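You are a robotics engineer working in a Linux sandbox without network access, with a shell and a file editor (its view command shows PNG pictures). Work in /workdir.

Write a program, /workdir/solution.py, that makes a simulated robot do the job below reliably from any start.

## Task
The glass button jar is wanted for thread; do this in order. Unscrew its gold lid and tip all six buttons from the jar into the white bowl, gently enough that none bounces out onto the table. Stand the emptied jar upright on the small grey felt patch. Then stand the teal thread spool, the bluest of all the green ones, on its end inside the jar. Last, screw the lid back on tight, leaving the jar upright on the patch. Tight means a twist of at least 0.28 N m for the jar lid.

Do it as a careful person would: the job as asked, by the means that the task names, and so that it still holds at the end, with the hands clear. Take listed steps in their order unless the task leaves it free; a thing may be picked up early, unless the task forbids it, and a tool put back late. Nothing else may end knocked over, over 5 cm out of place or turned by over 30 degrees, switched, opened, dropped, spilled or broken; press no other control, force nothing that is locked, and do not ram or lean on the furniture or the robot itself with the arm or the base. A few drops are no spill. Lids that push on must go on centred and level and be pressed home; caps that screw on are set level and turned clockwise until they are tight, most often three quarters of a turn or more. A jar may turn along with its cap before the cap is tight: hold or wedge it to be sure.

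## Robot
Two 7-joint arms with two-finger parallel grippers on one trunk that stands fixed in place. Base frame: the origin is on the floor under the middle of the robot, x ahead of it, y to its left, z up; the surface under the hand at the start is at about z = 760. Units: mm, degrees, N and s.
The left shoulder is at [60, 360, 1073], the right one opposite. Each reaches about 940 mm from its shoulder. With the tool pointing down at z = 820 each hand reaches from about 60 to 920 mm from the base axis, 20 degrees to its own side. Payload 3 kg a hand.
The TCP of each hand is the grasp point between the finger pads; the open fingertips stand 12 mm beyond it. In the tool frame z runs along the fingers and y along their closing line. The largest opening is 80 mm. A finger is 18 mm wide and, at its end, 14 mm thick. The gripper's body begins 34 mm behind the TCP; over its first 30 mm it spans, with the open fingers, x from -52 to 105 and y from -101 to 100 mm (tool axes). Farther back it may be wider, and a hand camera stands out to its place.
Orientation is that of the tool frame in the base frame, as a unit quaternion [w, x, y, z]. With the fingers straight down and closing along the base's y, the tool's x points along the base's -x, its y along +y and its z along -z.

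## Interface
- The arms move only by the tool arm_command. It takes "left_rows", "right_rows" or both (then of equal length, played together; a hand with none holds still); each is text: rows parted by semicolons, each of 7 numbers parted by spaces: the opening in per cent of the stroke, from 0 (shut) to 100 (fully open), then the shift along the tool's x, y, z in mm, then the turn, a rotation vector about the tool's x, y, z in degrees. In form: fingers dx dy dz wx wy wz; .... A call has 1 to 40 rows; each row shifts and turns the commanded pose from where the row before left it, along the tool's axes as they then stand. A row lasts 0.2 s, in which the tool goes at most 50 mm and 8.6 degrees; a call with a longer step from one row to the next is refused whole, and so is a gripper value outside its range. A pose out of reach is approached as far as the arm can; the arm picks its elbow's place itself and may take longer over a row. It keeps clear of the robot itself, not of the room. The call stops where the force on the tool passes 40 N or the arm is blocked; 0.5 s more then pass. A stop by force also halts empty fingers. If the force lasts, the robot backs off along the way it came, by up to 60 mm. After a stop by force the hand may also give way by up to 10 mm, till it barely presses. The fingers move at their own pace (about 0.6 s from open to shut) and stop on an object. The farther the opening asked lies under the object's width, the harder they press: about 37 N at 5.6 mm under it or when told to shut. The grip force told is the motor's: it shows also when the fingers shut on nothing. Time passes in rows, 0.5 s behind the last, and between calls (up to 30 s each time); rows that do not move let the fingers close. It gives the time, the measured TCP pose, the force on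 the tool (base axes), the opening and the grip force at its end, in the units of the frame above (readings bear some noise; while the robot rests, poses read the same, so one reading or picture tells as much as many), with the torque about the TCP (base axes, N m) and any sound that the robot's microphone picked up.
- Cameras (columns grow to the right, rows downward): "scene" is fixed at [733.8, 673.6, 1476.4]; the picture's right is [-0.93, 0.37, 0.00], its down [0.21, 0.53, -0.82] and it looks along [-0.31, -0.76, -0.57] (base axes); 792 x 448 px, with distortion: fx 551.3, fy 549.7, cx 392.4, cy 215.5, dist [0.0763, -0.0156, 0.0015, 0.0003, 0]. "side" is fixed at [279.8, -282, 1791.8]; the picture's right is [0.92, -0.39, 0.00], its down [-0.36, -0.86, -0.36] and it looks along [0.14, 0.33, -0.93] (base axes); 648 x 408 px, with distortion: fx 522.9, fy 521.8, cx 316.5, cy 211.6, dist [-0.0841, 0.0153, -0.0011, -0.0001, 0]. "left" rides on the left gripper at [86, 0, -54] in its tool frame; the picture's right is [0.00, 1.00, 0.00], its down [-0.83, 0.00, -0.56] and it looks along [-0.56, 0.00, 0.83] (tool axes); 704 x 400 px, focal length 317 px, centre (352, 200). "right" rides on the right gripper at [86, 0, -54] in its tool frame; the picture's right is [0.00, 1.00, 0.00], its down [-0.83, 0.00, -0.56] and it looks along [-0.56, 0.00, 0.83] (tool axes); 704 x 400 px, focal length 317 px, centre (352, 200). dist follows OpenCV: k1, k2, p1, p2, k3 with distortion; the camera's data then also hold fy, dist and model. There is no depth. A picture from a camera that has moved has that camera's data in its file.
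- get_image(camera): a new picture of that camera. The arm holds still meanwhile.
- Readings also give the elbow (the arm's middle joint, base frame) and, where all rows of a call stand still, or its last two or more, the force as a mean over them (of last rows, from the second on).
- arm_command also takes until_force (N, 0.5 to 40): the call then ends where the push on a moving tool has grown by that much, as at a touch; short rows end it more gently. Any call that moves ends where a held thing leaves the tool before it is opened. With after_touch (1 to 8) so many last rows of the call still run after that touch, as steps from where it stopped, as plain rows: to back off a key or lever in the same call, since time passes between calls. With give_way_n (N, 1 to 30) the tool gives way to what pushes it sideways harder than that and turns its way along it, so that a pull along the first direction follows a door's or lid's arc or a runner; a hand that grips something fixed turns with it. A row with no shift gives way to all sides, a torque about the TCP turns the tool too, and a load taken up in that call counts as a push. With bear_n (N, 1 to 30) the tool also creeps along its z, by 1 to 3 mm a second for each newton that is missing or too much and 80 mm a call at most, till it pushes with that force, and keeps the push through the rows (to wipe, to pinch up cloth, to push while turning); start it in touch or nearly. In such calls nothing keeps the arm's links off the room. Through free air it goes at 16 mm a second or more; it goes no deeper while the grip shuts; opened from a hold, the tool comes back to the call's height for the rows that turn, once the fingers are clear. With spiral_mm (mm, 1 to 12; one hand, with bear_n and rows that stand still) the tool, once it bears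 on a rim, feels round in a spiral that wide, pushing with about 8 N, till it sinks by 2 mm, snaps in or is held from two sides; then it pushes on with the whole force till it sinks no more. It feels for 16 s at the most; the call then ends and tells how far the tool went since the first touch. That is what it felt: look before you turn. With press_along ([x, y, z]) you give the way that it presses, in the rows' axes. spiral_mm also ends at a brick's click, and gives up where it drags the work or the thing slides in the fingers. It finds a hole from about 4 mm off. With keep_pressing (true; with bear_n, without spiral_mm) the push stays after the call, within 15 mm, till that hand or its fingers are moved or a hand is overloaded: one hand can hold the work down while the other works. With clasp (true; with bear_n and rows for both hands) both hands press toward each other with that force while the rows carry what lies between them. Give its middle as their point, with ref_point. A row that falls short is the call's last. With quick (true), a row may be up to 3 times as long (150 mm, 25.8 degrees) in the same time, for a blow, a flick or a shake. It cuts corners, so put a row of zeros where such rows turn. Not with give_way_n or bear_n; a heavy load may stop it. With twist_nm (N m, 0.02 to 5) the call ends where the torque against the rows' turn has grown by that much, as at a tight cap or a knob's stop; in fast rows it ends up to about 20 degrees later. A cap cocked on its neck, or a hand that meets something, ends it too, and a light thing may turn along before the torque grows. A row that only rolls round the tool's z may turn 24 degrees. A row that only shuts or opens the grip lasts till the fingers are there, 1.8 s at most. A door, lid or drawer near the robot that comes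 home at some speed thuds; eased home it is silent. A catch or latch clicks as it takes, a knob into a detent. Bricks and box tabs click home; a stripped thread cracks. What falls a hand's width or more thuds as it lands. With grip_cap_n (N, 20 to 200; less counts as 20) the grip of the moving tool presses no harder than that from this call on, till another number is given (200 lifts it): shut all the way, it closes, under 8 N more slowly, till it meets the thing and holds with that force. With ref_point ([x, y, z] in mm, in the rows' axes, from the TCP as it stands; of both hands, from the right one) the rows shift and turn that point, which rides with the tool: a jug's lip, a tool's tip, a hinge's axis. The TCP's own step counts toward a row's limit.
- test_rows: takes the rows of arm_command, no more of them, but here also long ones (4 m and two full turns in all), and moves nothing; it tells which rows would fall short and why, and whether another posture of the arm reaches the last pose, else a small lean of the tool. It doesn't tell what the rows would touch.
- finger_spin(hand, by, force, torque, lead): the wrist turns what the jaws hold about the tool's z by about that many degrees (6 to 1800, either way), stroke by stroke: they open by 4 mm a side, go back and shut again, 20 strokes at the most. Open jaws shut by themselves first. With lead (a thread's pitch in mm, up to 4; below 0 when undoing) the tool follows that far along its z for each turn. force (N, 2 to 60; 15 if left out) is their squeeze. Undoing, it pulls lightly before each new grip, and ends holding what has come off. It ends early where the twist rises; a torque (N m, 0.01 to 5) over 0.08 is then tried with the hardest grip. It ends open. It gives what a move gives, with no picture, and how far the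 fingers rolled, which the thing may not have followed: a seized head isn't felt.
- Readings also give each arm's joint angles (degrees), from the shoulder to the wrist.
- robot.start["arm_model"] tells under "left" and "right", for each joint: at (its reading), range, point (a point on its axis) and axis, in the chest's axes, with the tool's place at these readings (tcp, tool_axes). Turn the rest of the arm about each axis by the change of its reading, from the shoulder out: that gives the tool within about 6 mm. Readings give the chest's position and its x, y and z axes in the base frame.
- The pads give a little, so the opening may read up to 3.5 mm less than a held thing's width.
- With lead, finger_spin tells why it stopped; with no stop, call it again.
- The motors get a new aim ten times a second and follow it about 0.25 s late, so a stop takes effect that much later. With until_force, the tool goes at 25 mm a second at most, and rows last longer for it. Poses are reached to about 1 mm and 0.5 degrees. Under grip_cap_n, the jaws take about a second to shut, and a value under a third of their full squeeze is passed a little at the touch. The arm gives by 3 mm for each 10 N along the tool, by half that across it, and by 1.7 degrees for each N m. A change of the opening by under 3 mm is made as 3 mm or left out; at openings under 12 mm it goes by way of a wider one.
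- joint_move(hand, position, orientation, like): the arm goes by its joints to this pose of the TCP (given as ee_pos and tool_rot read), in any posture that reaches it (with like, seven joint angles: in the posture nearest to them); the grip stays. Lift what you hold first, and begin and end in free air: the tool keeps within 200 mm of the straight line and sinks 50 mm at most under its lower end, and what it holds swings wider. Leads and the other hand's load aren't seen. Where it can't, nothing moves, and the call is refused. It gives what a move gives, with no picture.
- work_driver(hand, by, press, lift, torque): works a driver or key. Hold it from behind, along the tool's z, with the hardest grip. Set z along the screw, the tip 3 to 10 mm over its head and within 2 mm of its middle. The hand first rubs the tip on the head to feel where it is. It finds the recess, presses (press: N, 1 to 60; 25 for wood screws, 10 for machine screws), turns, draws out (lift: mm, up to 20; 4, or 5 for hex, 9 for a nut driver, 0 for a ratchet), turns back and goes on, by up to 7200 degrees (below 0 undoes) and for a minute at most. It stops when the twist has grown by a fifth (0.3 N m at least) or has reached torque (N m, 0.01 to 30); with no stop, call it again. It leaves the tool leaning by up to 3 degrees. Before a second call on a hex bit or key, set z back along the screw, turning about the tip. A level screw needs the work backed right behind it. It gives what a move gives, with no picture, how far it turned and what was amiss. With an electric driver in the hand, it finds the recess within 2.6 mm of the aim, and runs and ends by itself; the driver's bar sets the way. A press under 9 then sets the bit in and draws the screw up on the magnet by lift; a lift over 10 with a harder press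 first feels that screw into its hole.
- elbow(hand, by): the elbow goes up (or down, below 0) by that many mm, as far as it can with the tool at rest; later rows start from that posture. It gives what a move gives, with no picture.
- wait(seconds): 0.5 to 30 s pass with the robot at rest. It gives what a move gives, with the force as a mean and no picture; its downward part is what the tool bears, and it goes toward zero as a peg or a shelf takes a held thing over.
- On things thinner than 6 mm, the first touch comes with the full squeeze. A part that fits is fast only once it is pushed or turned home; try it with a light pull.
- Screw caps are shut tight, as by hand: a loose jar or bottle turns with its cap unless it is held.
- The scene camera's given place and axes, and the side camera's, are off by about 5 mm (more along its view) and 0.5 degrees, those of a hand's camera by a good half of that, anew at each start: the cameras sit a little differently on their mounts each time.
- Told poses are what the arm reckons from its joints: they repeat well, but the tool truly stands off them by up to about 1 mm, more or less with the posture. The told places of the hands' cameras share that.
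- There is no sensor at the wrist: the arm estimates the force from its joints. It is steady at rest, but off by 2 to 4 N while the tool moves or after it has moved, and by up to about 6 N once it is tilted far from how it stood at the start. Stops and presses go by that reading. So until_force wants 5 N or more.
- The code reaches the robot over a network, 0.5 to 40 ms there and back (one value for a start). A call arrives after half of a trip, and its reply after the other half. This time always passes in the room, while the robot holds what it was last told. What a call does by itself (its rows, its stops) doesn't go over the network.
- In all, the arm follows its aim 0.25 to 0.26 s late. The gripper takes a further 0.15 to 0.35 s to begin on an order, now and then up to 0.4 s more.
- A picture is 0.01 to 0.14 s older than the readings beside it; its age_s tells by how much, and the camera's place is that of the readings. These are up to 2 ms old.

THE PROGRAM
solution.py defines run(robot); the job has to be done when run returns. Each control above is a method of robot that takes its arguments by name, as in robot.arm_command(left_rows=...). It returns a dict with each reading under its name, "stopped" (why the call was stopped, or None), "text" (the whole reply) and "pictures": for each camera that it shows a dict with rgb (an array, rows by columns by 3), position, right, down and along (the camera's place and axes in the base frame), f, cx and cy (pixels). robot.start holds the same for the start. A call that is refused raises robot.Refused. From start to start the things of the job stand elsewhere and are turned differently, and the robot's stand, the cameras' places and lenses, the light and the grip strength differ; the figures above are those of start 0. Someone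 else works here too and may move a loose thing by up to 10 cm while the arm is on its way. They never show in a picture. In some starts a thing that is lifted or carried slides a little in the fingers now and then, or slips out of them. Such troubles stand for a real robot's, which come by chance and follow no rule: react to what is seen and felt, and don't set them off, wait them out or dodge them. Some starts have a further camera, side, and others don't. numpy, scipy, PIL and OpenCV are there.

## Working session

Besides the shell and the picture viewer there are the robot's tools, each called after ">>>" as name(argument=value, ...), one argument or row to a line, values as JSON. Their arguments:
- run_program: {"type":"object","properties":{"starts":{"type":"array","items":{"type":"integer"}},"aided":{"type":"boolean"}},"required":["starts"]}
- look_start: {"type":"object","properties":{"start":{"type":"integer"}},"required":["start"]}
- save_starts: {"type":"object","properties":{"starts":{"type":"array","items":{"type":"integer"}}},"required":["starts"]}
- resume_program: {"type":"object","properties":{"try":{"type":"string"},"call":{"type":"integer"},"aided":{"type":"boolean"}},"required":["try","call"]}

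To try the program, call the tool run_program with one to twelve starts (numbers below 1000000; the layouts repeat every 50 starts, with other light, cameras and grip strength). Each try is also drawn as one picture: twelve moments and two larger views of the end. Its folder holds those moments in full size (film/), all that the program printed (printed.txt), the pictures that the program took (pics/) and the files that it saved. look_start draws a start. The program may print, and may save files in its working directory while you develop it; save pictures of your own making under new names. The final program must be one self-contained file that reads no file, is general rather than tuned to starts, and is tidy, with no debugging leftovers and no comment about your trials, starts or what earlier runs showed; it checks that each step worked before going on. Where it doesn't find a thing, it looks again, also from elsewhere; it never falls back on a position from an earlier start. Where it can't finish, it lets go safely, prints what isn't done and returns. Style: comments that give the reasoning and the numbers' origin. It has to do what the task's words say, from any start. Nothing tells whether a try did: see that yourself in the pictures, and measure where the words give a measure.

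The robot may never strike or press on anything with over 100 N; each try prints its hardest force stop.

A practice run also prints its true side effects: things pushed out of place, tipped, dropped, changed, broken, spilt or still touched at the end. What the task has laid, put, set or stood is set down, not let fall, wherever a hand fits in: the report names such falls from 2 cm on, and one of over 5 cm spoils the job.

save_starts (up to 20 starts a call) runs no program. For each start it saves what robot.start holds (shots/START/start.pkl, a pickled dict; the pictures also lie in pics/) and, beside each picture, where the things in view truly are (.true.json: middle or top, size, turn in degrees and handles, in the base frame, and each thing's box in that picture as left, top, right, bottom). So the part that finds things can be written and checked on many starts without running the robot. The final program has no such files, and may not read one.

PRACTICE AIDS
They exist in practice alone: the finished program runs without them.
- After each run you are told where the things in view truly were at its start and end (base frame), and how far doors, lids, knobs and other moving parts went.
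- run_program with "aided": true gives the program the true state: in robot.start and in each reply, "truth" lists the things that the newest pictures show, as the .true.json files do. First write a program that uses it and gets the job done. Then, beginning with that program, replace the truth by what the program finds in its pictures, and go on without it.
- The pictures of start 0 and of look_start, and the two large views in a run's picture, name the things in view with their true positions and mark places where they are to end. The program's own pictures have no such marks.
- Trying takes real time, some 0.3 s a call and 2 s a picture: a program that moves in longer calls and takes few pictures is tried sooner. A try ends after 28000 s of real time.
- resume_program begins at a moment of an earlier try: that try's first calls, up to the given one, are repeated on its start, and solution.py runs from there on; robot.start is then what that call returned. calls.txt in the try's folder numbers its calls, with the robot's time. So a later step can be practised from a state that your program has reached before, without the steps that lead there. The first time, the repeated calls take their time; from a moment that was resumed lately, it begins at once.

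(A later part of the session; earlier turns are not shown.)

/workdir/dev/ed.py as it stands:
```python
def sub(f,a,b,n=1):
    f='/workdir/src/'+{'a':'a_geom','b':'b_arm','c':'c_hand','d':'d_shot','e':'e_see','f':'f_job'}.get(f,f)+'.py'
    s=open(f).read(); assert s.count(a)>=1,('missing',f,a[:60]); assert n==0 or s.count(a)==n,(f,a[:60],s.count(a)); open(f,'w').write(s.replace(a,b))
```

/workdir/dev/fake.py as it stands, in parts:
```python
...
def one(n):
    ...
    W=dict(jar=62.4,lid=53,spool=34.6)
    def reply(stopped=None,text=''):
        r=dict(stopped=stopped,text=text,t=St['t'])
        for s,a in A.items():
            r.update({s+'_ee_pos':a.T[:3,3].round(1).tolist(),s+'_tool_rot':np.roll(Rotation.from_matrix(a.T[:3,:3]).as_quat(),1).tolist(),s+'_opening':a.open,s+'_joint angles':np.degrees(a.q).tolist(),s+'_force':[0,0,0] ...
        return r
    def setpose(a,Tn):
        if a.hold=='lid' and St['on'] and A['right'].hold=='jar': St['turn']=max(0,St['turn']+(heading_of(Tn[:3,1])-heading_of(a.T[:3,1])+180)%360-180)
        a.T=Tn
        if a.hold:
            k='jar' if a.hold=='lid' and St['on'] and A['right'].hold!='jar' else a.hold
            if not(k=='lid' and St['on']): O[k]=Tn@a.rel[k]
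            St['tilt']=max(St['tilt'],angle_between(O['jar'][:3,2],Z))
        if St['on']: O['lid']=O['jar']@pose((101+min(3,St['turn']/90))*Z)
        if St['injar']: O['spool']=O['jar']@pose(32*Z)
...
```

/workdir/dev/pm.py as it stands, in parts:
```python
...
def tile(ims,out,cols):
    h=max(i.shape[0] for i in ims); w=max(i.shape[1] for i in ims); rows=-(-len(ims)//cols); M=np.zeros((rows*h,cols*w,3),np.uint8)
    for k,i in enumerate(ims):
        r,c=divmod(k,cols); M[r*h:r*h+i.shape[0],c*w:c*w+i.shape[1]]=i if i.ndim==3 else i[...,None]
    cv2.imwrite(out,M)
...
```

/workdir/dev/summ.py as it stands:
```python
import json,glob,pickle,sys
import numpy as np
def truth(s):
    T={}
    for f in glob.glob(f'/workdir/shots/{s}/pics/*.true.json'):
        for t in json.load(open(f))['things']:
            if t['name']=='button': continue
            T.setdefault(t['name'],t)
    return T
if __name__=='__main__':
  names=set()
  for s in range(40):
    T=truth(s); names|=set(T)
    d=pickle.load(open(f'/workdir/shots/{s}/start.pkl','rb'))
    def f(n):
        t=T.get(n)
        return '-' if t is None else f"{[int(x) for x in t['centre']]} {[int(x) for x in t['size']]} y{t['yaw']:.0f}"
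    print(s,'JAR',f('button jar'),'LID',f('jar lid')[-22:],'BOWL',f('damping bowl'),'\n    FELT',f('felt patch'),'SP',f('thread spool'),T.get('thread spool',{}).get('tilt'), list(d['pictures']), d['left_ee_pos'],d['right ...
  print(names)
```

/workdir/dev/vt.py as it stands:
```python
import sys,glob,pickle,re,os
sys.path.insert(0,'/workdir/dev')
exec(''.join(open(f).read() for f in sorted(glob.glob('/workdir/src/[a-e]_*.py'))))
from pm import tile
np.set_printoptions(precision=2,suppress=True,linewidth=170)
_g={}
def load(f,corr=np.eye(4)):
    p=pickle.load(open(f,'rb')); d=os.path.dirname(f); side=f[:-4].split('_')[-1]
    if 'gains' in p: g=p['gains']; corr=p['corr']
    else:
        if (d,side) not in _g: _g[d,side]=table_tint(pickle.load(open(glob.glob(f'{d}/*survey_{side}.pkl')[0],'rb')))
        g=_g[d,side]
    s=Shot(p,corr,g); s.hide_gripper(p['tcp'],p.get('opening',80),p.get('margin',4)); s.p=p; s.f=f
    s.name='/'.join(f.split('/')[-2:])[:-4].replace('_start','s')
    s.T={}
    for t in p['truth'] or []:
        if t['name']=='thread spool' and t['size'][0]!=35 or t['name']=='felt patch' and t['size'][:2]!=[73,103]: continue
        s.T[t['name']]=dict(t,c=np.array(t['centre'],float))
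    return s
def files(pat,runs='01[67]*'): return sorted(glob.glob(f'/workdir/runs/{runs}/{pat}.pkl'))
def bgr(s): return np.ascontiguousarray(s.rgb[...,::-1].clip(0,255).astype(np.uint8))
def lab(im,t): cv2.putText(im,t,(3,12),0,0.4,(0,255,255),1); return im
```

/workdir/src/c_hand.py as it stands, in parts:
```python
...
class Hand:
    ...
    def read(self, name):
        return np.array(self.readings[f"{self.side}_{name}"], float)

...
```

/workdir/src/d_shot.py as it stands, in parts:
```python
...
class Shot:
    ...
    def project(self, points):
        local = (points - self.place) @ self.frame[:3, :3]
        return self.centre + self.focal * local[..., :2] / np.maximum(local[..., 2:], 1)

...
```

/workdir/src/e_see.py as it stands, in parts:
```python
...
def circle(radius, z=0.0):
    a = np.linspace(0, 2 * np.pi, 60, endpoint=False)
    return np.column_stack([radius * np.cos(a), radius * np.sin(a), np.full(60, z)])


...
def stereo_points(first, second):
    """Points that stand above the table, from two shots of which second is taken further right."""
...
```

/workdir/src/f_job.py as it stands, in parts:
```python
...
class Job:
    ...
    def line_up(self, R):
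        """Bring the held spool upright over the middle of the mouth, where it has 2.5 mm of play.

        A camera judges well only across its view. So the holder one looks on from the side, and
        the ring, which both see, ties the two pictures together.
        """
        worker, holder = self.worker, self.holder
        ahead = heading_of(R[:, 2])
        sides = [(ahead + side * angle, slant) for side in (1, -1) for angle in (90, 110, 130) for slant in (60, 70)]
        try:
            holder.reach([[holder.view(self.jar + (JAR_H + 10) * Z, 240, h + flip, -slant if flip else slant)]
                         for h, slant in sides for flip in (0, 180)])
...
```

```bash
cd /workdir; cat dev/dbg.py; cat st; cat lg; cat mk; cat dev/ed.py; cat dev/top.py
```

```text
# ======== development wrapper (not part of the final program)
import pickle, time, functools, traceback, sys, os
np.set_printoptions(precision=1, suppress=True, linewidth=200)
_real_run = run; J0 = Job
RESUME = None
EXTRA = None
def run(robot):
    logf = open('log.txt', 'w'); S = dict(n=0, calls=0, depth=0, t=0.0, truth={}, job=None, stack=[])
    def log(*a):
        print('%4d %6.1f' % (S['calls'], S['t']), '  ' * S['depth'] + ' '.join(str(x) for x in a), file=logf, flush=True)
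    globals()['LOG'] = log; globals()['DBG'] = S
    def take_truth(r):
        for t in r.get('truth') or []:
            if t['name'] == 'thread spool' and t['size'][0] != 35 or t['name'] == 'felt patch' and t['size'][:2] != [73, 103]: continue
            S['truth'][t['name']] = t
    take_truth(robot.start)
    class P:
        Refused = robot.Refused
        start = robot.start
        def __getattr__(s, k):
            f = getattr(robot, k)
            def g(**kw):
                S['calls'] += 1
                if k == 'joint_move' and S['job'] is not None:
                    h = getattr(S['job'], kw['hand']); qs = np.linspace(h.q, np.radians(kw['like']), 12)
                    a, ra = h.arm.balls(qs); b, rb = h.other.arm.balls(h.other.q)
                    G = np.linalg.norm(a[:, :, None] - b, axis=-1) - ra[:, None] - rb
                    i = np.unravel_index(G.argmin(), G.shape); S['jm'] = 'gap %.0f (start %.0f end %.0f) links %d %d' % (G.min(), G[0].min(), G[-1].min(), LINK[i[1]], LINK[i[2]])
                    jm = (kw['hand'], h.q, np.radians(kw['like']), h.other.q)
                    S.setdefault('jms', []).append([jm, False]); pickle.dump(S['jms'], open('jms.pk', 'wb'))
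                try: r = f(**kw)
                except robot.Refused as e:
                    S['calls'] -= 1; log('REFUSED', k, str(e)[:200], S.get('jm'))
                    if k == 'joint_move': S['jms'].pop(); pickle.dump(S['jms'], open('jms.pk', 'wb'))
                    raise
                S['t'] = r.get('t', S['t']); S['last'] = r
                if k == 'get_image': take_truth(r)
                if k == 'test_rows':
                    if 'fall short' in r['text']: log('test_rows:', r['text'][:160].replace('\n', ' '))
                elif r.get('stopped'): log('STOP', k, str(r['stopped'])[:150], 'F', r['left_force'], r['right_force'])
                for line in r['text'].split('\n'):
                    if k != 'test_rows' and any(w in line for w in ('sound', 'heard', 'out of reach', 'thud', 'click')): log('TEXT', line[:160])
                return r
            return g
    def short(v):
        if isinstance(v, np.ndarray):
            if v.shape == (4, 4): return 'T%s z%s' % (v[:3, 3], (v[:3, 2] * 100).round().astype(int))
            return str(v) if v.size < 8 else 'arr'
        if isinstance(v, Hand): return v.side
        if isinstance(v, (float, np.floating)): return '%.2f' % v
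        if isinstance(v, (list, tuple)): return '[%d]' % len(v) if len(v) > 3 else '(' + ','.join(short(x) for x in v) + ')'
        if isinstance(v, (int, str, bool, np.integer, np.bool_)) or v is None: return str(v)
        return '.'
    def err(name, p):
        t = S['truth'].get(name)
        return '' if t is None or p is None else 'err %s' % (np.array(p[:2]) - t['centre'][:2])
    def trace(owner, name, brief=False):
        f = getattr(owner, name) if not isinstance(owner, dict) else owner[name]
        @functools.wraps(f)
        def g(*a, **k):
            if owner is J0: S['job'] = a[0]
            who = (a[0].side + '.') if owner is Hand else ''
            args = ' '.join(short(x) for x in a[1:])
            if not brief: log(who + name, args); S['depth'] += 1; S['stack'].append(name)
            if owner is J0 and not S['stack'][:-1] and name != 'let_go' and not brief:
                j = a[0]; rb = j.left.robot; j.left.robot = j.right.robot = None; sh = j.__dict__.pop('shot', None)
                pics = j.left.readings.pop('pictures', None)
                try: pickle.dump(state_of(j), open('state_%d_%s.st' % (S['calls'], name), 'wb'))
                finally: j.left.robot = j.right.robot = rb; j.shot = sh
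            t0 = time.process_time()
            try: r = f(*a, **k)
            except Trouble as e:
                log('!!', name, e); raise
            finally:
                if not brief: S['depth'] -= 1; S['stack'].pop()
            dt = time.process_time() - t0
            extra = ''
            if name in ('see_jar', 'see_bowl', 'see_felt', 'see_lid', 'see_spool'):
                j = a[0]; key = name[4:]; p = getattr(j, key); p = p[:3, 3] if p.ndim == 2 else p
                extra = '%s %s' % (p, err(dict(jar='button jar', bowl='damping bowl', felt='felt patch', lid='jar lid', spool='thread spool')[key], p))
            if name == 'calibrate': extra = short(a[1].correction)
            if name == 'fingers': extra = 'opening %.1f' % a[0].read('opening')
            if name == 'feel': extra = short(a[0].pose)
            if brief or r is not None or extra: log((who + name + ' ' + args) if brief else '<' + name, '->', short(r), extra, 'cpu %.1f' % dt if dt > 1 and brief else '')
            return r
        if isinstance(owner, dict): owner[name] = g
        else: setattr(owner, name, g)
    def state_of(j):
        d = {k: tuple(v._replace(holder=None)) if isinstance(v, Hold) else v for k, v in j.__dict__.items() if k not in ('left', 'right', 'world', 'robot', 'worker', 'holder')}
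        hands = {h.side: {k: v for k, v in h.__dict__.items() if k not in ('robot', 'other', 'world', 'readings', 'arm')} for h in (j.left, j.right)}
        return d, hands, j.world.__dict__, dict(arm_model=robot.start.get('arm_model'), **{'chest position': robot.start.get('chest position')})
    for name, f in list(Job.__dict__.items()):
        if callable(f) and name not in QUIET and not name.startswith('__'): trace(Job, name, name in BRIEF)
    for name in ('rank', 'fingers', 'feel', 'try_travel'): trace(Hand, name, True)
    for name in GLOBALS:
        if name in globals(): trace(globals(), name, True)
    shoot = Hand.shoot
    def shoot2(h):
        s = shoot(h); r = S['last']; p = dict(r['pictures'][h.side])
        p.update(truth=r.get('truth'), tcp=h.pose, other=h.other.pose, other_opening=float(h.other.read('opening')), gains=h.gains, corr=np.eye(4) if h.correction is None else h.correction, opening=float(h.read('opening')), margin=4 if h.correction is None else 2, held=h.held, other_held=h.other.held)
        name = '%03d_%s_%s.pkl' % (S['calls'], [x for x in S['stack'] if x not in ('locate',)][-1] if S['stack'] else 'x', h.side)
        pickle.dump(p, open(name, 'wb')); log('shot', name); return s
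    Hand.shoot = shoot2
    proxy = P()
    try:
        if RESUME:
            d, hands, world, start = pickle.load(open(RESUME[0], 'rb'))
            S['calls'] = int(os.path.basename(RESUME[0]).split('_')[1])
            first = pickle.load(open('/workdir/dev/pics0.pkl', 'rb'))
            P.start = dict(robot.start, **{k: v for k, v in start.items() if v is not None}, pictures=first)
            robot.start.update({k: v for k, v in start.items() if v is not None})
            job = Job(proxy); job.__dict__.update(d); job.world.__dict__.update(world); job.hold = job.hold and Hold(*job.hold)
            for h in (job.left, job.right): h.__dict__.update(hands[h.side])
            if EXTRA: return EXTRA(job, proxy)
            work(job, proxy, RESUME[1])
        else: _real_run(proxy)
    except Exception:
        print(traceback.format_exc()[-900:]); log(traceback.format_exc())
QUIET = ('on_felt', 'set_jar', 'set_lid', 'set_spool', 'set_bowl', 'level_paths', 'over_mouth', 'into_mouth', 'free_spots', 'jar_in', 'locate')
BRIEF = ('spool_grips',)
GLOBALS = ('find_lid', 'find_ring', 'find_bowl', 'find_felt', 'find_spool', 'camera_correction', 'bluest_green', 'fit_outline')
def work(job, robot, first):
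    global Job
    keep = Job
    class Skip:
        def __init__(s, r): s.on = False
        def __getattr__(s, k):
            f = getattr(job, k)
            def g():
                if k == first: s.on = True
                if s.on: return f()
            return g if k in ('survey', 'open_jar', 'pour', 'check_empty', 'jar_to_felt', 'spool_to_jar', 'close_jar') else f
    Job = Skip
    _real_run(robot)
#!/usr/bin/env python3
# ./st RUN...: short story of runs (troubles, key measures, final truth)
import sys,glob,re,pickle
for r in sys.argv[1:]:
  for d in sorted(glob.glob(f'/workdir/runs/{r}*')):
    L=open(d+'/log.txt').read().split('\n'); out=[]
    for i,l in enumerate(L):
        w=l.split()
        if len(w)<3: continue
        if w[2]=='!!' and not (i and L[i-1].split()[2:3]==['!!']): out.append(f"{w[0]}!{w[3]}:{' '.join(w[4:])[:70]}")
        if w[2] in('rock_jar','shift_jar','roll_spool','REFUSED','insert_spool') or w[2]=='<pick_spool': out.append(w[0]+':'+w[2].strip('<')+(w[4][0] if w[2][0]=='<' else ''))
        if w[2]=='<spool_in_jar': out.append('lean '+w[4])
        if w[2]=='TEXT': out.append(w[0]+':'+w[-1])
    T={}
    for f in sorted(glob.glob(d+'/[0-9]*.pkl'),key=lambda f:int(f.split('/')[-1].split('_')[0]))[-12:]:
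        for t in pickle.load(open(f,'rb'))['truth'] or []:
            if t['name']=='thread spool' and t['size'][0]!=35 or t['name']=='felt patch' and t['size'][:2]!=[73,103]: continue
            T[t['name']]=t
    print(d.split('/')[-1],' '.join(out),'|',*[f"{k.split()[-1]} {[int(x) for x in T[k]['centre']]} t{T[k].get('tilt')}" for k in ('button jar','felt patch','thread spool','jar lid') if k in T])
#!/bin/bash
# ./lg RUN FROMCALL TOCALL [extra grep -v pattern]
awk -v a=${2:-0} -v b=${3:-9999} '$1+0>=a && $1+0<=b' /workdir/runs/$1*/log.txt | grep -v "\.rank\|_travel\|  rest \|${4:-fit_outline}" | sed 's/  */ /g; s/ -> None//; s/ arr//g; s/\.00//g; s/\[ /[/g; s/ \]/]/g; s/z\[0 0 100\]//g' | cut -c1-150
#!/bin/bash
# ./mk            final program;  ./mk d  with debug wrapper;  ./mk d STATEFILE STEP [extra.py]  resume
cd /workdir
python3 - "$@" <<'P'
import sys,glob
s='\n\n'.join(open(f).read().rstrip('\n')+'\n' for f in sorted(glob.glob('src/*.py')))
a=sys.argv[1:]
if a:
    s+=open('dev/dbg.py').read()
    if len(a)>2: s+='\nRESUME=(%r,%r)\n'%('/workdir/'+a[1],a[2])
    if len(a)>3: s+=open(a[3]).read()
    if len(a)==2: s+=open(a[1]).read()
open('solution.py','w').write(s)
compile(s,'solution.py','exec')
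P
python3 -m pyflakes solution.py 2>/dev/null | grep -v "imported but\|redefinition" ; wc -l solution.py
def sub(f,a,b,n=1):
    f='/workdir/src/'+{'a':'a_geom','b':'b_arm','c':'c_hand','d':'d_shot','e':'e_see','f':'f_job'}.get(f,f)+'.py'
    s=open(f).read(); assert s.count(a)>=1,('missing',f,a[:60]); assert n==0 or s.count(a)==n,(f,a[:60],s.count(a)); open(f,'w').write(s.replace(a,b))
# python3 dev/top.py RUN CALL [CALL..]: top view of clutter map and the arm along the joint move(s) with those call numbers
exec(open('/workdir/dev/vt.py').read())
d=glob.glob(f'/workdir/runs/{sys.argv[1]}*')[0]; jms=pickle.load(open(d+'/jms.pk','rb'))
calls=[int(l.split()[0]) for l in open(d+'/calls.txt') if 'joint_move' in l][-len(jms):]
ims=[]
for c in map(int,sys.argv[2:]):
    st=max((f for f in glob.glob(d+'/state_*.st') if int(f.split('_')[-0+len(d.split('_'))].split('/')[-1])<=c),key=lambda f:int(os.path.basename(f).split('_')[1]))
    _,hands,world,start=pickle.load(open(st,'rb')); W=World(); W.__dict__.update(world)
    k=min(range(len(calls)),key=lambda i:abs(calls[i]-c)); (side,q0,q1,qo),_=jms[k]
    s0=pickle.load(open('/workdir/shots/0/start.pkl','rb')); s0.update({a:b for a,b in start.items() if b is not None})
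    arm=Arm(s0,side); oth=Arm(s0,'left' if side=='right' else 'right')
    H=(W.field==0).sum(2)*2*CELL; im=np.full((600,750,3),255,np.uint8)
    P=lambda p:(int(375-p[1]/2),int(550-p[0]/2))
    for i,j in np.argwhere(H>0):
        p=GRID_ORIGIN+2*CELL*np.array([i,j]); col=cv2.applyColorMap(np.uint8([[min(255,H[i,j]*0.7)]]),cv2.COLORMAP_JET)[0,0].tolist(); cv2.circle(im,P(p),3,col,-1)
    for n,(f,r,h) in W.things.items(): cv2.circle(im,P(f),int(r/2),(0,0,0),2)
    for a,q,col in ((oth,qo,(160,160,160)),(arm,q0,(0,160,0)),(arm,q1,(200,0,200))):
        C,R=a.balls(q)
        for p,r in zip(C,R): cv2.circle(im,P(p),int(r/2),col,1)
        cv2.putText(im,str(a.tcp(q)[:3,3].round()),P(a.tcp(q)[:3,3]),0,.4,col)
    C,R=arm.balls(np.linspace(q0,q1,20)); g=W.clutter_gap(C)-R; i=np.unravel_index(g.argmin(),g.shape)
    print(calls[k],side,np.degrees(q0).round(),np.degrees(q1).round(),'clutter gap',g.min().round(),'at',C[i].round(),'link',LINK[i[1]],'step',i[0])
    ims.append(lab(im,f'{d[14:]} {calls[k]}'))
tile(ims,'/tmp/a.png',2)
```

```bash
cd /workdir; python3 - <<'P'
s=open('dev/fake.py').read()
a="""(1 if s=='left' else -1)*np.clip((-St['turn']+25)/25,0,1)*(St['on'] and A['left'].hold=='lid' and St.get('off',False))"""
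b="""(1 if a.hold=='lid' else -1)*np.clip((-St['turn']+25)/25,0,1)*(St['on'] and any(x.hold=='lid' for x in A.values()) and St.get('off',False))"""
assert a in s; s=s.replace(a,b)
s=s.replace("A['right'].hold=='jar'","jarheld(a)").replace("A['right'].hold!='jar'","not jarheld(a)")
s=s.replace("    def reply(stopped=None","    jarheld=lambda a:any(x.hold=='jar' for x in A.values() if x is not a)\n    def reply(stopped=None")
open('dev/fake.py','w').write(s)
exec(open('dev/ed.py').read())
sub('f','So the holder one looks on from the side','So the holder looks on from the side')
P
time python3 dev/fake.py 38 32 16 13
```

```text
38: t 399 cpu 6 calls 303 felt [-0.  0.] tilt 150 fall 57 turn 11 | Done.
32: t 400 cpu 7 calls 303 felt [-14.   0.] tilt 150 fall 56 turn 11 | Done.
16: t 403 cpu 6 calls 308 felt [0. 0.] tilt 150 fall 57 turn 11 | Done.
13: t 461 cpu 7 calls 344 felt [-0.  0.] tilt 150 fall 57 turn 11 | Done.
real	0m14.301s
user	0m25.971s
sys	0m0.479s
```

```bash
cd /workdir; ./mk d; ls runs | tail -5; df -h /workdir | tail -1; du -sh runs
```

```text
2141 solution.py
030_start5
031_start0
031_start31
031_start38
032_start38
/dev/vda        252G  3.7G   78G   5% /
1.7G	runs
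```

>>> run_program(
  starts=[31,38,0],
  aided=true,
)

```text
start 31: the program ran to its end; ended at 451 s after 321 calls; force stops 0; side effects: none; picture: runs/033_start31/film.png
truly, at the start (base frame, mm): button jar middle [304.0, 53.0, 809.0], turned 111.0 degrees; damping bowl middle [361.0, -239.0, 786.0], turned -34.0 degrees; button middle [290.0, 55.0, 769.0], turned -129.0 degrees; button middle [313.0, 64.0, 769.0], turned -49.0 degrees; felt patch middle [424.0, 489.0, 761.0], turned -153.0 degrees; thread spool middle [758.0, 189.0, 778.0], turned 31.0 degrees; snap press lever middle [762.0, -160.0, 1070.0], turned to -0.0 degrees (shut 0.0, open 32.0); press ram middle [822.0, -160.0, 922.0], slid to -0.0 (shut 0.0, open 39.0); sticky tape roll middle [692.0, -233.0, 805.0], turned -8.0 degrees; tape dispenser middle [670.0, -230.0, 787.0], turned -8.0 degrees; moss green thread spool middle [568.0, 328.0, 775.0], turned 34.0 degrees; tailors chalk middle [552.0, -219.0, 763.0], turned -70.0 degrees; jar lid middle [304.0, 53.0, 854.0], turned 111.0 degrees; snap fastener middle [691.0, -93.0, 766.0], turned -90.0 degrees; forest green thread spool middle [596.0, 345.0, 775.0], turned 33.0 degrees; snap fastener middle [720.0, -99.0, 766.0], turned -90.0 degrees
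truly, at the end (base frame, mm): button jar middle [443.0, 471.0, 812.0], turned -132.0 degrees; damping bowl middle [361.0, -239.0, 786.0], turned -34.0 degrees; button middle [386.0, -232.0, 773.0], turned -54.0 degrees; button middle [361.0, -257.0, 769.0], turned -76.0 degrees; button middle [347.0, -226.0, 769.0], turned 174.0 degrees; button middle [342.0, -239.0, 772.0], turned 173.0 degrees; button middle [368.0, -220.0, 772.0], turned 175.0 degrees; button middle [363.0, -235.0, 773.0], turned -105.0 degrees; felt patch middle [423.0, 488.0, 761.0], turned -148.0 degrees; thread spool middle [441.0, 471.0, 795.0], turned -141.0 degrees; jar lid middle [443.0, 471.0, 857.0], turned 23.0 degrees; stitch length dial middle [644.0, 701.0, 978.0], turned to -20.0 degrees (shut -60.0, open 60.0)
truly, parts that move: snap press lever turns from 0 (shut) to 32 (open) degrees: -0 at the start, -0 to -0 on the way, -0 at the end; press ram slides from 0 (shut) to 39 (open) mm: -0 at the start, -0 to -0 on the way, -0 at the end; lint roller drum turns from 0 (shut) to 360 (open) degrees: 0 at the start, 0 to 0 on the way, 0 at the end; handwheel turns from 0 (shut) to 360 (open) degrees: -0 at the start, -0 to -0 on the way, -0 at the end; stitch length dial turns from -60 (shut) to 60 (open) degrees: -20 at the start, -20 to -20 on the way, -20 at the end; stitch pattern dial turns from -60 (shut) to 60 (open) degrees: -60 at the start, -60 to -60 on the way, -60 at the end; power switch slides from 0 (shut) to 22 (open) mm: 0 at the start, 0 to 0 on the way, 0 at the end; bobbin winder shaft turns from 0 (shut) to 360 (open) degrees: 0 at the start, 0 to 0 on the way, 0 at the end
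The lid is tightened to about 0.53 N m.
Done.

start 38: the program ran to its end; ended at 691 s after 423 calls; force stops 3, the hardest at 61 N; side effects: none; picture: runs/033_start38/film.png
truly, at the start (base frame, mm): button jar middle [281.0, 93.0, 809.0], turned 93.0 degrees; damping bowl middle [330.0, -151.0, 786.0], turned 122.0 degrees; button middle [269.0, 85.0, 766.0], turned 133.0 degrees; button middle [293.0, 87.0, 766.0], turned 173.0 degrees; button middle [269.0, 99.0, 769.0], turned -147.0 degrees; button middle [282.0, 79.0, 769.0], turned -107.0 degrees; felt patch middle [274.0, 296.0, 761.0], turned 118.0 degrees; thread spool middle [708.0, 189.0, 778.0], turned 31.0 degrees; snap press lever middle [712.0, -160.0, 1070.0], turned to -0.0 degrees (shut 0.0, open 32.0); jar lid middle [281.0, 93.0, 854.0], turned 93.0 degrees; moss green thread spool middle [518.0, 328.0, 775.0], turned 34.0 degrees; forest green thread spool middle [546.0, 345.0, 775.0], turned 33.0 degrees; lint roller middle [569.0, 446.0, 785.0], turned 1.0 degrees; forest green thread spool middle [551.0, 244.0, 775.0], turned 33.0 degrees; forest green thread spool middle [578.0, 258.0, 775.0], turned 33.0 degrees; handwheel middle [655.0, 631.0, 975.0], turned to -0.0 degrees (shut 0.0, open 360.0)
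truly, at the end (base frame, mm): button jar middle [288.0, 304.0, 812.0], turned -102.0 degrees; damping bowl middle [330.0, -151.0, 786.0], turned 122.0 degrees; button middle [327.0, -140.0, 771.0], turned -92.0 degrees; button middle [342.0, -139.0, 769.0], turned 45.0 degrees; button middle [337.0, -169.0, 772.0], turned -109.0 degrees; button middle [343.0, -159.0, 771.0], turned -83.0 degrees; button middle [307.0, -149.0, 772.0], turned -123.0 degrees; button middle [342.0, -170.0, 776.0], turned -148.0 degrees; felt patch middle [274.0, 296.0, 761.0], turned 118.0 degrees; thread spool middle [708.0, 189.0, 778.0], turned 31.0 degrees; stitch length dial middle [594.0, 701.0, 978.0], turned to -20.0 degrees (shut -60.0, open 60.0); handwheel middle [655.0, 631.0, 975.0], turned to -0.0 degrees (shut 0.0, open 360.0); linen square middle [504.0, -523.0, 773.0], its own corners [[370.0, -402.0, 773.0], [378.0, -639.0, 774.0], [621.0, -636.0, 773.0], [614.0, -399.0, 774.0]], 100% lying open; pressing mat middle [500.0, -520.0, 766.0], turned -89.0 degrees; stitch pattern dial middle [594.0, 701.0, 895.0], turned to -60.0 degrees (shut -60.0, open 60.0); lint roller middle [569.0, 446.0, 785.0], turned 1.0 degrees
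truly, parts that move: snap press lever turns from 0 (shut) to 32 (open) degrees: -0 at the start, -0 to -0 on the way, -0 at the end; handwheel turns from 0 (shut) to 360 (open) degrees: -0 at the start, -0 to -0 on the way, -0 at the end; press ram slides from 0 (shut) to 39 (open) mm: -0 at the start, -0 to -0 on the way, -0 at the end; stitch length dial turns from -60 (shut) to 60 (open) degrees: -20 at the start, -20 to -20 on the way, -20 at the end; stitch pattern dial turns from -60 (shut) to 60 (open) degrees: -60 at the start, -60 to -60 on the way, -60 at the end; lint roller drum turns from 0 (shut) to 360 (open) degrees: 0 at the start, 0 to 0 on the way, 0 at the end; bobbin box lid turns from 0 (shut) to 100 (open) degrees: -0 at the start, -0 to -0 on the way, -0 at the end; power switch slides from 0 (shut) to 22 (open) mm: 0 at the start, 0 to 0 on the way, 0 at the end
While standing the emptied jar on the felt: the right arm was stopped: stopped (right hand): the force on the tool passed its limit at 61 N (the readings are from after the stop); the commanded pose is now the measured one
While letting go: the right arm was stopped: stopped (right hand): the force on the tool passed its limit at 40 N (the readings are from after the stop); the commanded pose is now the measured one
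While letting go: the right arm was stopped: stopped (right hand): the force on the tool passed its limit at 40 N (the readings are from after the stop); the commanded pose is now the measured one
While standing the emptied jar on the felt: the felt was not found
While standing the emptied jar on the felt: the felt was not found
While standing the emptied jar on the felt: the felt was not found
While standing the emptied jar on the felt: the felt was not found
While standing the emptied jar on the felt: the felt was not found
While standing the emptied jar on the felt: the felt was not found
While standing the emptied jar on the felt: the felt was not found
Not done: standing the emptied jar on the felt, standing the spool in the jar, screwing the lid on, leaving the jar on the felt

start 0: the program ran to its end; ended at 449 s after 326 calls; force stops 0; side effects: none; picture: runs/033_start0/film.png
truly, at the start (base frame, mm): button jar middle [430.0, 71.0, 809.0], turned -178.0 degrees; damping bowl middle [607.0, -220.0, 786.0], turned -13.0 degrees; button middle [416.0, 70.0, 766.0], turned -178.0 degrees; button middle [437.0, 59.0, 766.0], turned -138.0 degrees; button middle [436.0, 83.0, 766.0], turned -98.0 degrees; button middle [424.0, 59.0, 769.0], turned -58.0 degrees; button middle [444.0, 71.0, 769.0], turned -18.0 degrees; button middle [423.0, 83.0, 769.0], turned 22.0 degrees; felt patch middle [375.0, 200.0, 761.0], turned -65.0 degrees; thread spool middle [858.0, 39.0, 778.0], turned 31.0 degrees; jar lid middle [430.0, 71.0, 854.0], turned -178.0 degrees; snap press lever middle [862.0, -310.0, 1070.0], turned to -0.0 degrees (shut 0.0, open 32.0); moss green thread spool middle [668.0, 178.0, 775.0], turned 34.0 degrees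; lint roller middle [719.0, 296.0, 785.0], turned 1.0 degrees; forest green thread spool middle [696.0, 195.0, 775.0], turned 33.0 degrees; tailors chalk middle [652.0, -370.0, 763.0], turned -70.0 degrees
truly, at the end (base frame, mm): button jar middle [372.0, 201.0, 812.0], turned 90.0 degrees; damping bowl middle [607.0, -220.0, 786.0], turned -13.0 degrees; button middle [594.0, -211.0, 772.0], turned -11.0 degrees; button middle [616.0, -226.0, 769.0], turned -21.0 degrees; button middle [598.0, -213.0, 769.0], turned -163.0 degrees; button middle [623.0, -223.0, 772.0], turned -65.0 degrees; button middle [597.0, -237.0, 769.0], turned 144.0 degrees; button middle [624.0, -246.0, 774.0], turned 75.0 degrees; felt patch middle [375.0, 202.0, 761.0], turned -65.0 degrees; thread spool middle [371.0, 204.0, 795.0], turned 171.0 degrees; jar lid middle [372.0, 201.0, 857.0], turned -109.0 degrees
truly, parts that move: snap press lever turns from 0 (shut) to 32 (open) degrees: -0 at the start, -0 to -0 on the way, -0 at the end; stitch length dial turns from -60 (shut) to 60 (open) degrees: -20 at the start, -20 to -20 on the way, -20 at the end; handwheel turns from 0 (shut) to 360 (open) degrees: -0 at the start, -0 to -0 on the way, -0 at the end; lint roller drum turns from 0 (shut) to 360 (open) degrees: 0 at the start, 0 to 0 on the way, 0 at the end; stitch pattern dial turns from -60 (shut) to 60 (open) degrees: -60 at the start, -60 to -60 on the way, -60 at the end; power switch slides from 0 (shut) to 22 (open) mm: 0 at the start, 0 to 0 on the way, 0 at the end
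The lid is tightened to about 0.56 N m.
Done.
```

```bash
cd /workdir; ./st 033; grep -n "STOP" runs/033_start38/log.txt | head; ./lg 033_start38 95 175 | head -120
```

```text
033_start0 128:thud 163:insert_spool 166:roll_spool 186:pick_spoolF 203:pick_spoolT lean 0.05 lean 0.03 | jar [372, 201, 812] t0 patch [375, 202, 761] t0 spool [371, 204, 795] t0 lid [372, 201, 857] t0
033_start31 130:thud 164:insert_spool 170:roll_spool 188:pick_spoolF 204:pick_spoolT lean 0.15 lean 0.22 | jar [443, 471, 812] t0 patch [423, 488, 761] t0 spool [441, 471, 795] t0 lid [443, 471, 857] t0
033_start38 147!try_travel:the right arm was stopped: stopped (right hand): the force on the tool 148!try_travel:the right arm was stopped: stopped (right hand): the force on the tool 149!try_travel:the right arm was stopped: stopped (right hand): the force on the tool 186!see_felt:the felt was not found 224!see_felt:the felt was not found 262!see_felt:the felt was not found 300!see_felt:the felt was not found 338!see_felt:the felt was not found 376!see_felt:the felt was not found 419!see_felt:the felt was not found | jar [288, 304, 812] t0 patch [274, 296, 761] t0 spool [708, 189, 778] t90 lid [370, 185, 767] t0
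226: 112  157.6       STOP arm_command stopped in row 13 (left hand): the force on the tool changed by as much as was asked; the commanded pose now lies on the row's line, as far along as t F [-0.4, -0.2, -2.2] [-5.8, 0.3, -0.5]
335: 140  210.1         STOP arm_command stopped in row 12 (right hand): the force on the tool changed by as much as was asked; the commanded pose now lies on the row's line, as far along as  F [0.0, -0.7, -0.4] [-1.5, 1.7, 0.0]
344: 147  218.0       STOP joint_move stopped (right hand): the force on the tool passed its limit at 61 N (the readings are from after the stop); the commanded pose is now the measured on F [0.2, 0.6, -0.5] [-1.5, 4.0, -1.7]
355: 148  219.1     STOP joint_move stopped (right hand): the force on the tool passed its limit at 40 N (the readings are from after the stop); the commanded pose is now the measured on F [0.0, 1.4, -0.6] [-1.3, 1.2, -1.4]
360: 149  220.1     STOP joint_move stopped (right hand): the force on the tool passed its limit at 40 N (the readings are from after the stop); the commanded pose is now the measured on F [-0.3, 1.8, -1.0] [0.0, 0.6, -0.3]
 96 115.5 left.fingers 70 opening 70.1 
 97 119.6 grip_lid [280.7 93.7 862.8]
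 97 119.6 take left lid T[280.7 93.7 862.8]  54
 98 121.2 left.fingers 0 opening 53.4 
 98 121.2 <grip_lid -> [281.3 94.5 862.8] 
 100 126.6 left.fingers 70 opening 70.5 
 101 130.7 grip_lid [281.3 94.5 863.7]
 101 130.7 take left lid T[281.3 94.5 863.7]  54
 102 132.3 left.fingers 0 opening 53.6 
 102 132.3 <grip_lid -> [280.4 93.4 863.7] 
 104 137.3 left.fingers 70 opening 70.5 
 105 141.4 grip_lid [280.4 93.4 864.6]
 105 141.4 take left lid T[280.4 93.4 864.6]  54
 106 143.0 left.fingers 0 opening 53.4 
 106 143.0 <grip_lid -> [280.5 93.5 864.6] 
 108 149.4 left.feel T[281.1 94.1 880.3] z[-32 -27 -91] -> False T[282. 94.2 880.4] z[-32 -27 -91] 
 109 151.2 lid_spots 
 109 151.2 holds [272. 295.7 763.] ((40,-40),(10,-50),(-10,-50))
 109 151.2 <holds -> () 
 109 151.2 <lid_spots -> [20] 
 109 151.2 put_aside left [20]
 110 153.5 set_down left T[371.3 185.2 775.8] z[-42 -7 -91]
 112 157.6 STOP arm_command stopped in row 13 (left hand): the force on the tool changed by as much as was asked; the commanded pose now lies on the r
 112 157.6 left.feel T[371.3 185.2 760.8] z[-42 -7 -91] -> True T[371. 184.9 775.9] z[-42 -7 -91] 
 113 158.7 left.fingers 79 opening 79.4 
 114 159.8 pour 
 119 167.4 see_jar_in_hand 
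 120 167.4 shot 120_see_jar_in_hand_right.pkl
 120 167.4 <see_jar_in_hand -> . 
 120 167.4 plan_pour 
 121 167.4 <plan_pour -> ((0,-75),[4]) 
 122 172.8 tip (0,-75) True
 122 172.8 see_jar_in_hand 
 123 172.8 shot 123_see_jar_in_hand_right.pkl
 123 172.8 <see_jar_in_hand -> . 
 123 172.8 find_bowl [327. -149.7 760.] 15 -> (T[329. -147.7 760.] ,0.51) 
 124 175.8 see_jar_in_hand 
 125 175.8 shot 125_see_jar_in_hand_right.pkl
 125 175.8 <see_jar_in_hand -> . 
 125 175.8 find_bowl [329. -147.7 760.] 15 -> (T[329.5 -148.7 760.] ,0.66) 
 126 178.1 see_jar_in_hand 
 127 178.1 shot 127_see_jar_in_hand_right.pkl
 127 178.1 <see_jar_in_hand -> . 
 127 178.1 find_bowl [329.5 -148.7 760.] 15 -> (T[331.5 -148.2 760.] ,0.53) 
 131 194.0 see_jar_in_hand 
 132 194.0 shot 132_see_jar_in_hand_right.pkl
 132 194.0 <see_jar_in_hand -> . 
 132 194.0 <tip -> True 
 132 194.0 check_empty 
 132 194.0 jar_to_felt 
 132 194.0 see_felt 
 134 196.2 shot 134_see_felt_left.pkl
 134 196.2 find_felt [272. 295.7 760.] 110 -> (T[274. 295.7 763.] ,0.76) 
 134 196.2 <see_felt [274. 295.7 763.] err [-0. -0.3] 
 135 198.7 felt_places 
 135 198.7 holds [274. 295.7 763.] ((40,-40),(10,-50),(-10,-50))
 135 198.7 <holds -> () 
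 135 198.7 holds [286.3 302.3 763.] ((40,-40),(10,-50),(-10,-50))
 135 198.7 <holds -> ([5],[5]) 
 135 198.7 <felt_places -> ([286.3 302.3 763.]) 
 135 198.7 carry_jar right ([286.3 302.3 763.])
 137 206.4 see_jar_in_hand 
 138 206.4 shot 138_see_jar_in_hand_right.pkl
 138 206.4 <see_jar_in_hand -> . 
 138 206.4 set_down right T[295.4 300.4 815.9] z[-95 26 -15]
 140 210.1 STOP arm_command stopped in row 12 (right hand): the force on the tool changed by as much as was asked; the commanded pose now lies on the 
 140 210.1 right.feel T[295.4 300.4 800.9] z[-95 26 -15] -> True T[295.8 301.2 816.8] z[-95 26 -15] 
 141 211.2 right.fingers 80 opening 80.0 
 141 211.2 <carry_jar -> True 
 141 211.2 release_jar 
 142 211.9 right.fingers 80 opening 80.0 
 143 211.9 test_rows: right hand would fall short: row 2 (row 2: the arm is stretched; short by 17.0 mm and 0.0 degrees; another posture of the arm re
 147 218.0 STOP joint_move stopped (right hand): the force on the tool passed its limit at 61 N (the readings are from after the stop); the commanded 
 147 218.0 !! rest the right arm was stopped: stopped (right hand): the force on the tool passed its limit at 61 N (the readings are from after the st
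 147 218.0 !! jar_to_felt the right arm was stopped: stopped (right hand): the force on the tool passed its limit at 61 N (the readings are from after
 147 218.0 !! check_empty the right arm was stopped: stopped (right hand): the force on the tool passed its limit at 61 N (the readings are from after
 147 218.0 let_go 
 147 218.0 free_worker 
 147 218.0 free_holder 
 148 219.1 STOP joint_move stopped (right hand): the force on the tool passed its limit at 40 N (the readings are from after the stop); the commanded 
 148 219.1 !! rest the right arm was stopped: stopped (right hand): the force on the tool passed its limit at 40 N (the readings are from after the st
 149 220.1 STOP joint_move stopped (right hand): the force on the tool passed its limit at 40 N (the readings are from after the stop); the commanded 
 149 220.1 !! rest the right arm was stopped: stopped (right hand): the force on the tool passed its limit at 40 N (the readings are from after the st
 153 227.4 check_empty 
 153 227.4 jar_to_felt 
 153 227.4 see_felt 
 155 229.6 shot 155_see_felt_left.pkl
 155 229.6 find_felt [274. 295.7 760.] 110 -> (None,0.43) 
 157 231.3 shot 157_see_felt_left.pkl
 157 231.3 find_felt [274. 295.7 760.] 300 -> (None,0.43) cpu 1.4
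 159 235.0 shot 159_see_felt_left.pkl
 159 235.0 find_felt [350. 50. 760.] 300 -> (T[272. 294. 763.] ,0.64) cpu 1.4
 162 239.3 shot 162_see_felt_left.pkl
 162 239.3 find_felt [272. 294. 760.] 110 -> (None,0.42) 
 164 241.1 shot 164_see_felt_left.pkl
 164 241.1 find_felt [350. 330. 760.] 300 -> (None,0.41) cpu 1.4
 169 248.9 shot 169_see_felt_left.pkl
 169 248.9 find_felt [350. -230. 760.] 300 -> (None,0.48) cpu 1.4
 172 254.3 shot 172_see_felt_left.pkl
 172 254.3 find_felt [580. 50. 760.] 300 -> (None,0.35) cpu 1.4
 174 256.9 shot 174_see_felt_left.pkl
 174 256.9 find_felt [580. 330. 760.] 300 -> (None,0.36) cpu 1.5
```

View /workdir/runs/033_start38/film.png

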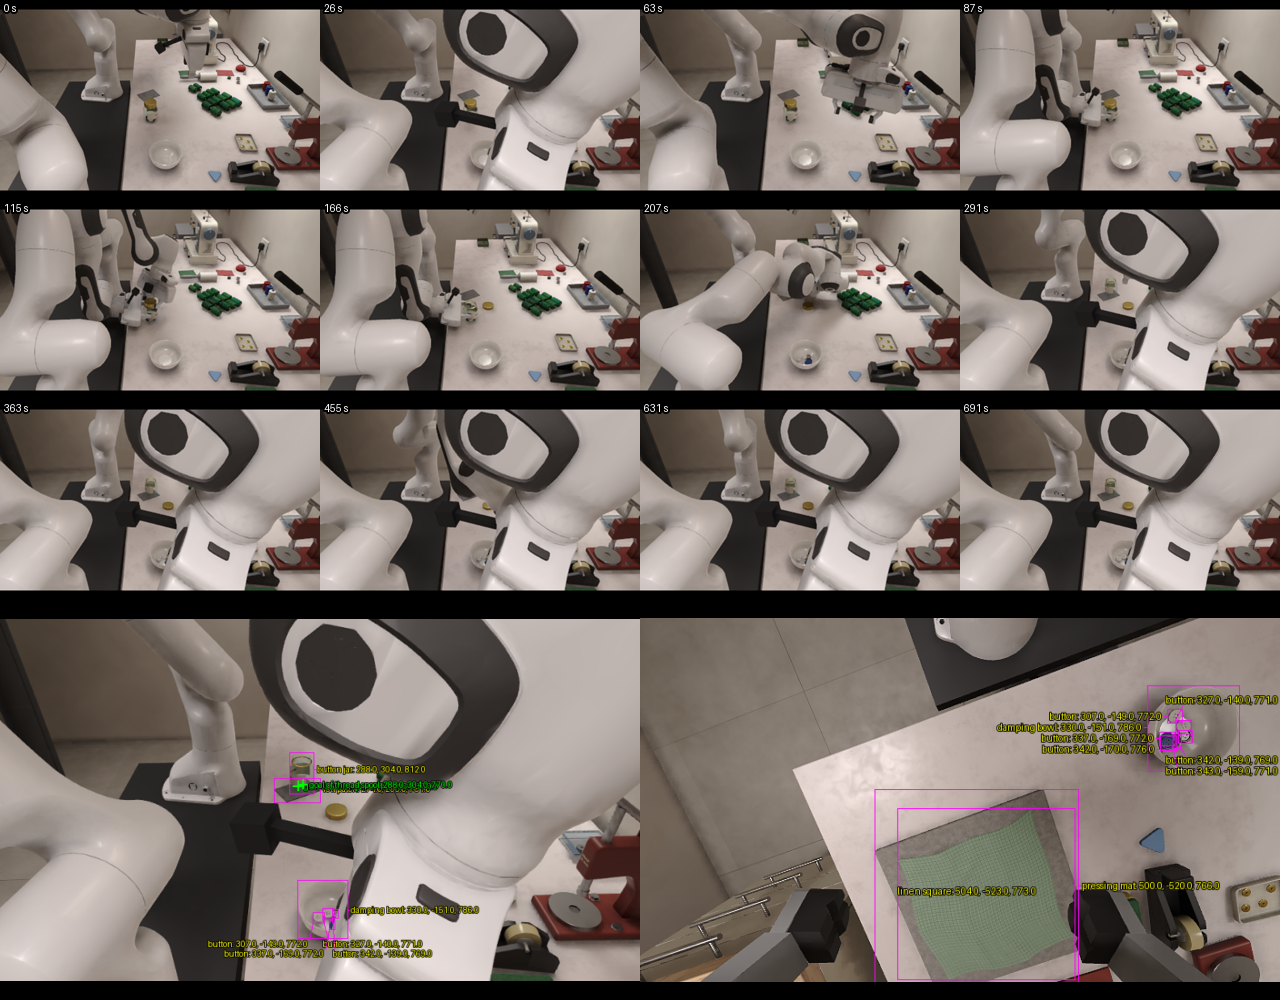

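```bash
cd /workdir; python3 dev/top.py 033_start38 147 148; cp /tmp/a.png /tmp/b.png; grep -n "^14[3-9]" runs/033_start38/calls.txt | cut -c1-260; cat dev/pm.py; cat dev/vt.py; ls runs/033_start38/*.pkl | head -20
```

```text
147 right [ 28.  34.  -3.  80.  44. 105.  35.] [  7.  -0.  -7. 109.  19. 104.  16.] clutter gap 23.0 at [ 630. -175. 1183.] link 7 step 9
148 right [ 24.  26.  -5.  87.  39. 105.  30.] [  8. -22.  -5.  87.  26. 119.  17.] clutter gap 27.0 at [ 612. -156. 1134.] link 7 step 0
143:143 211.9 s test_rows
144:144 211.9 s test_rows
145:145 214.4 s arm_command
146:146 216.9 s joint_move
147:147 218.0 s joint_move
148:148 219.1 s joint_move
149:149 220.1 s joint_move
import sys,pickle,cv2,numpy as np
def pm(files,out,cols,scale,draw=None):
    ims=[]
    for f in files:
        p=pickle.load(open(f,'rb')); im=np.ascontiguousarray(p['rgb'][...,::-1])
        if draw: im=draw(p,im,f)
        im=cv2.resize(im,None,fx=scale,fy=scale,interpolation=cv2.INTER_AREA)
        cv2.putText(im,'/'.join(f.split('/')[-2:])[:-4].replace('_start','s'),(3,12),0,0.4,(0,255,255),1); ims.append(im)
    tile(ims,out,cols)
def tile(ims,out,cols):
    h=max(i.shape[0] for i in ims); w=max(i.shape[1] for i in ims); rows=-(-len(ims)//cols); M=np.zeros((rows*h,cols*w,3),np.uint8)
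    for k,i in enumerate(ims):
        r,c=divmod(k,cols); M[r*h:r*h+i.shape[0],c*w:c*w+i.shape[1]]=i if i.ndim==3 else i[...,None]
    cv2.imwrite(out,M)
if __name__=='__main__': pm(sys.argv[4:],sys.argv[1],int(sys.argv[2]),float(sys.argv[3]))
import sys,glob,pickle,re,os
sys.path.insert(0,'/workdir/dev')
exec(''.join(open(f).read() for f in sorted(glob.glob('/workdir/src/[a-e]_*.py'))))
from pm import tile
np.set_printoptions(precision=2,suppress=True,linewidth=170)
_g={}
def load(f,corr=np.eye(4)):
    p=pickle.load(open(f,'rb')); d=os.path.dirname(f); side=f[:-4].split('_')[-1]
    if 'gains' in p: g=p['gains']; corr=p['corr']
    else:
        if (d,side) not in _g: _g[d,side]=table_tint(pickle.load(open(glob.glob(f'{d}/*survey_{side}.pkl')[0],'rb')))
        g=_g[d,side]
    s=Shot(p,corr,g); s.hide_gripper(p['tcp'],p.get('opening',80),p.get('margin',4)); s.p=p; s.f=f
    s.name='/'.join(f.split('/')[-2:])[:-4].replace('_start','s')
    s.T={}
    for t in p['truth'] or []:
        if t['name']=='thread spool' and t['size'][0]!=35 or t['name']=='felt patch' and t['size'][:2]!=[73,103]: continue
        s.T[t['name']]=dict(t,c=np.array(t['centre'],float))
    return s
def files(pat,runs='01[67]*'): return sorted(glob.glob(f'/workdir/runs/{runs}/{pat}.pkl'))
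def bgr(s): return np.ascontiguousarray(s.rgb[...,::-1].clip(0,255).astype(np.uint8))
def lab(im,t): cv2.putText(im,t,(3,12),0,0.4,(0,255,255),1); return im
runs/033_start38/003_survey_left.pkl
runs/033_start38/005_survey_left.pkl
runs/033_start38/008_survey_right.pkl
runs/033_start38/010_survey_right.pkl
runs/033_start38/013_survey_left.pkl
runs/033_start38/015_survey_left.pkl
runs/033_start38/018_survey_right.pkl
runs/033_start38/020_survey_right.pkl
runs/033_start38/023_survey_left.pkl
runs/033_start38/025_survey_left.pkl
runs/033_start38/028_survey_right.pkl
runs/033_start38/030_survey_right.pkl
runs/033_start38/034_see_jar_left.pkl
runs/033_start38/036_calibrate_left.pkl
runs/033_start38/038_calibrate_left.pkl
runs/033_start38/042_calibrate_left.pkl
runs/033_start38/044_see_felt_left.pkl
runs/033_start38/047_see_bowl_left.pkl
runs/033_start38/049_see_jar_left.pkl
runs/033_start38/054_calibrate_right.pkl
```

View /tmp/b.png

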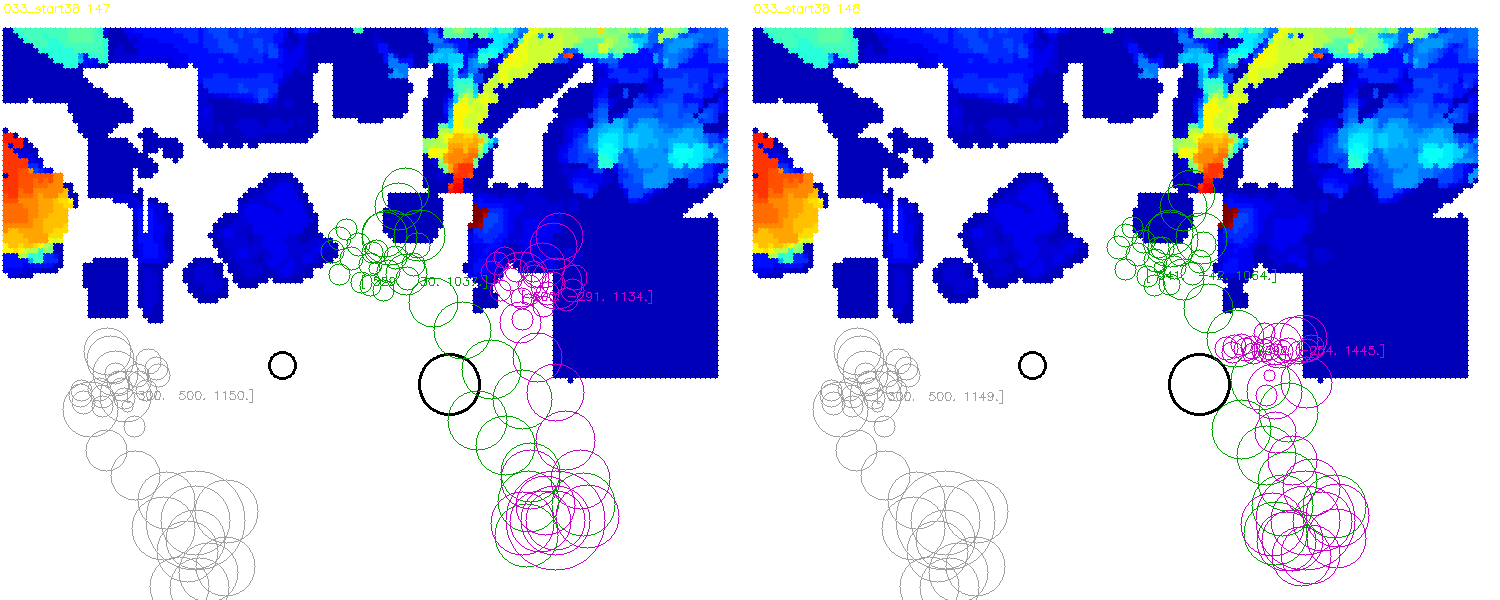

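```bash
cd /workdir; cat > /tmp/t1.py <<'P'
exec(open('/workdir/dev/vt.py').read())
ims=[]
for run in ('033_start38',):
    F=files('*survey*',run); S=[load(f) for f in F]; pairs=list(zip(S[::2],S[1::2]))
    for a,b in pairs:
        P=stereo_points(a,b); hi=P[(P[:,2]>1000)&(abs(P[:,1]+160)<80)&(P[:,0]<800)]
        print(a.name,len(P),len(hi), hi.min(0) if len(hi) else '',hi.max(0) if len(hi) else '')
        im=bgr(a)
        for uv in a.project(hi)[::7].astype(int): cv2.circle(im,tuple(uv),1,(0,0,255),-1)
        ims.append(lab(im,a.name))
tile(ims,'/tmp/a.png',2)
P
python3 /tmp/t1.py
```

```text
033s38/003_survey_left 37078 0  
033s38/008_survey_right 70694 0  
033s38/013_survey_left 68236 0  
033s38/018_survey_right 110020 499 [ 718.48 -172.74 1000.2 ] [ 799.21 -137.9  1056.2 ]
033s38/023_survey_left 84275 1026 [ 634.29 -235.77 1000.33] [ 799.9  -145.25 1135.17]
033s38/028_survey_right 108138 781 [ 635.27 -181.21 1013.77] [ 797.78 -141.91 1133.79]
```

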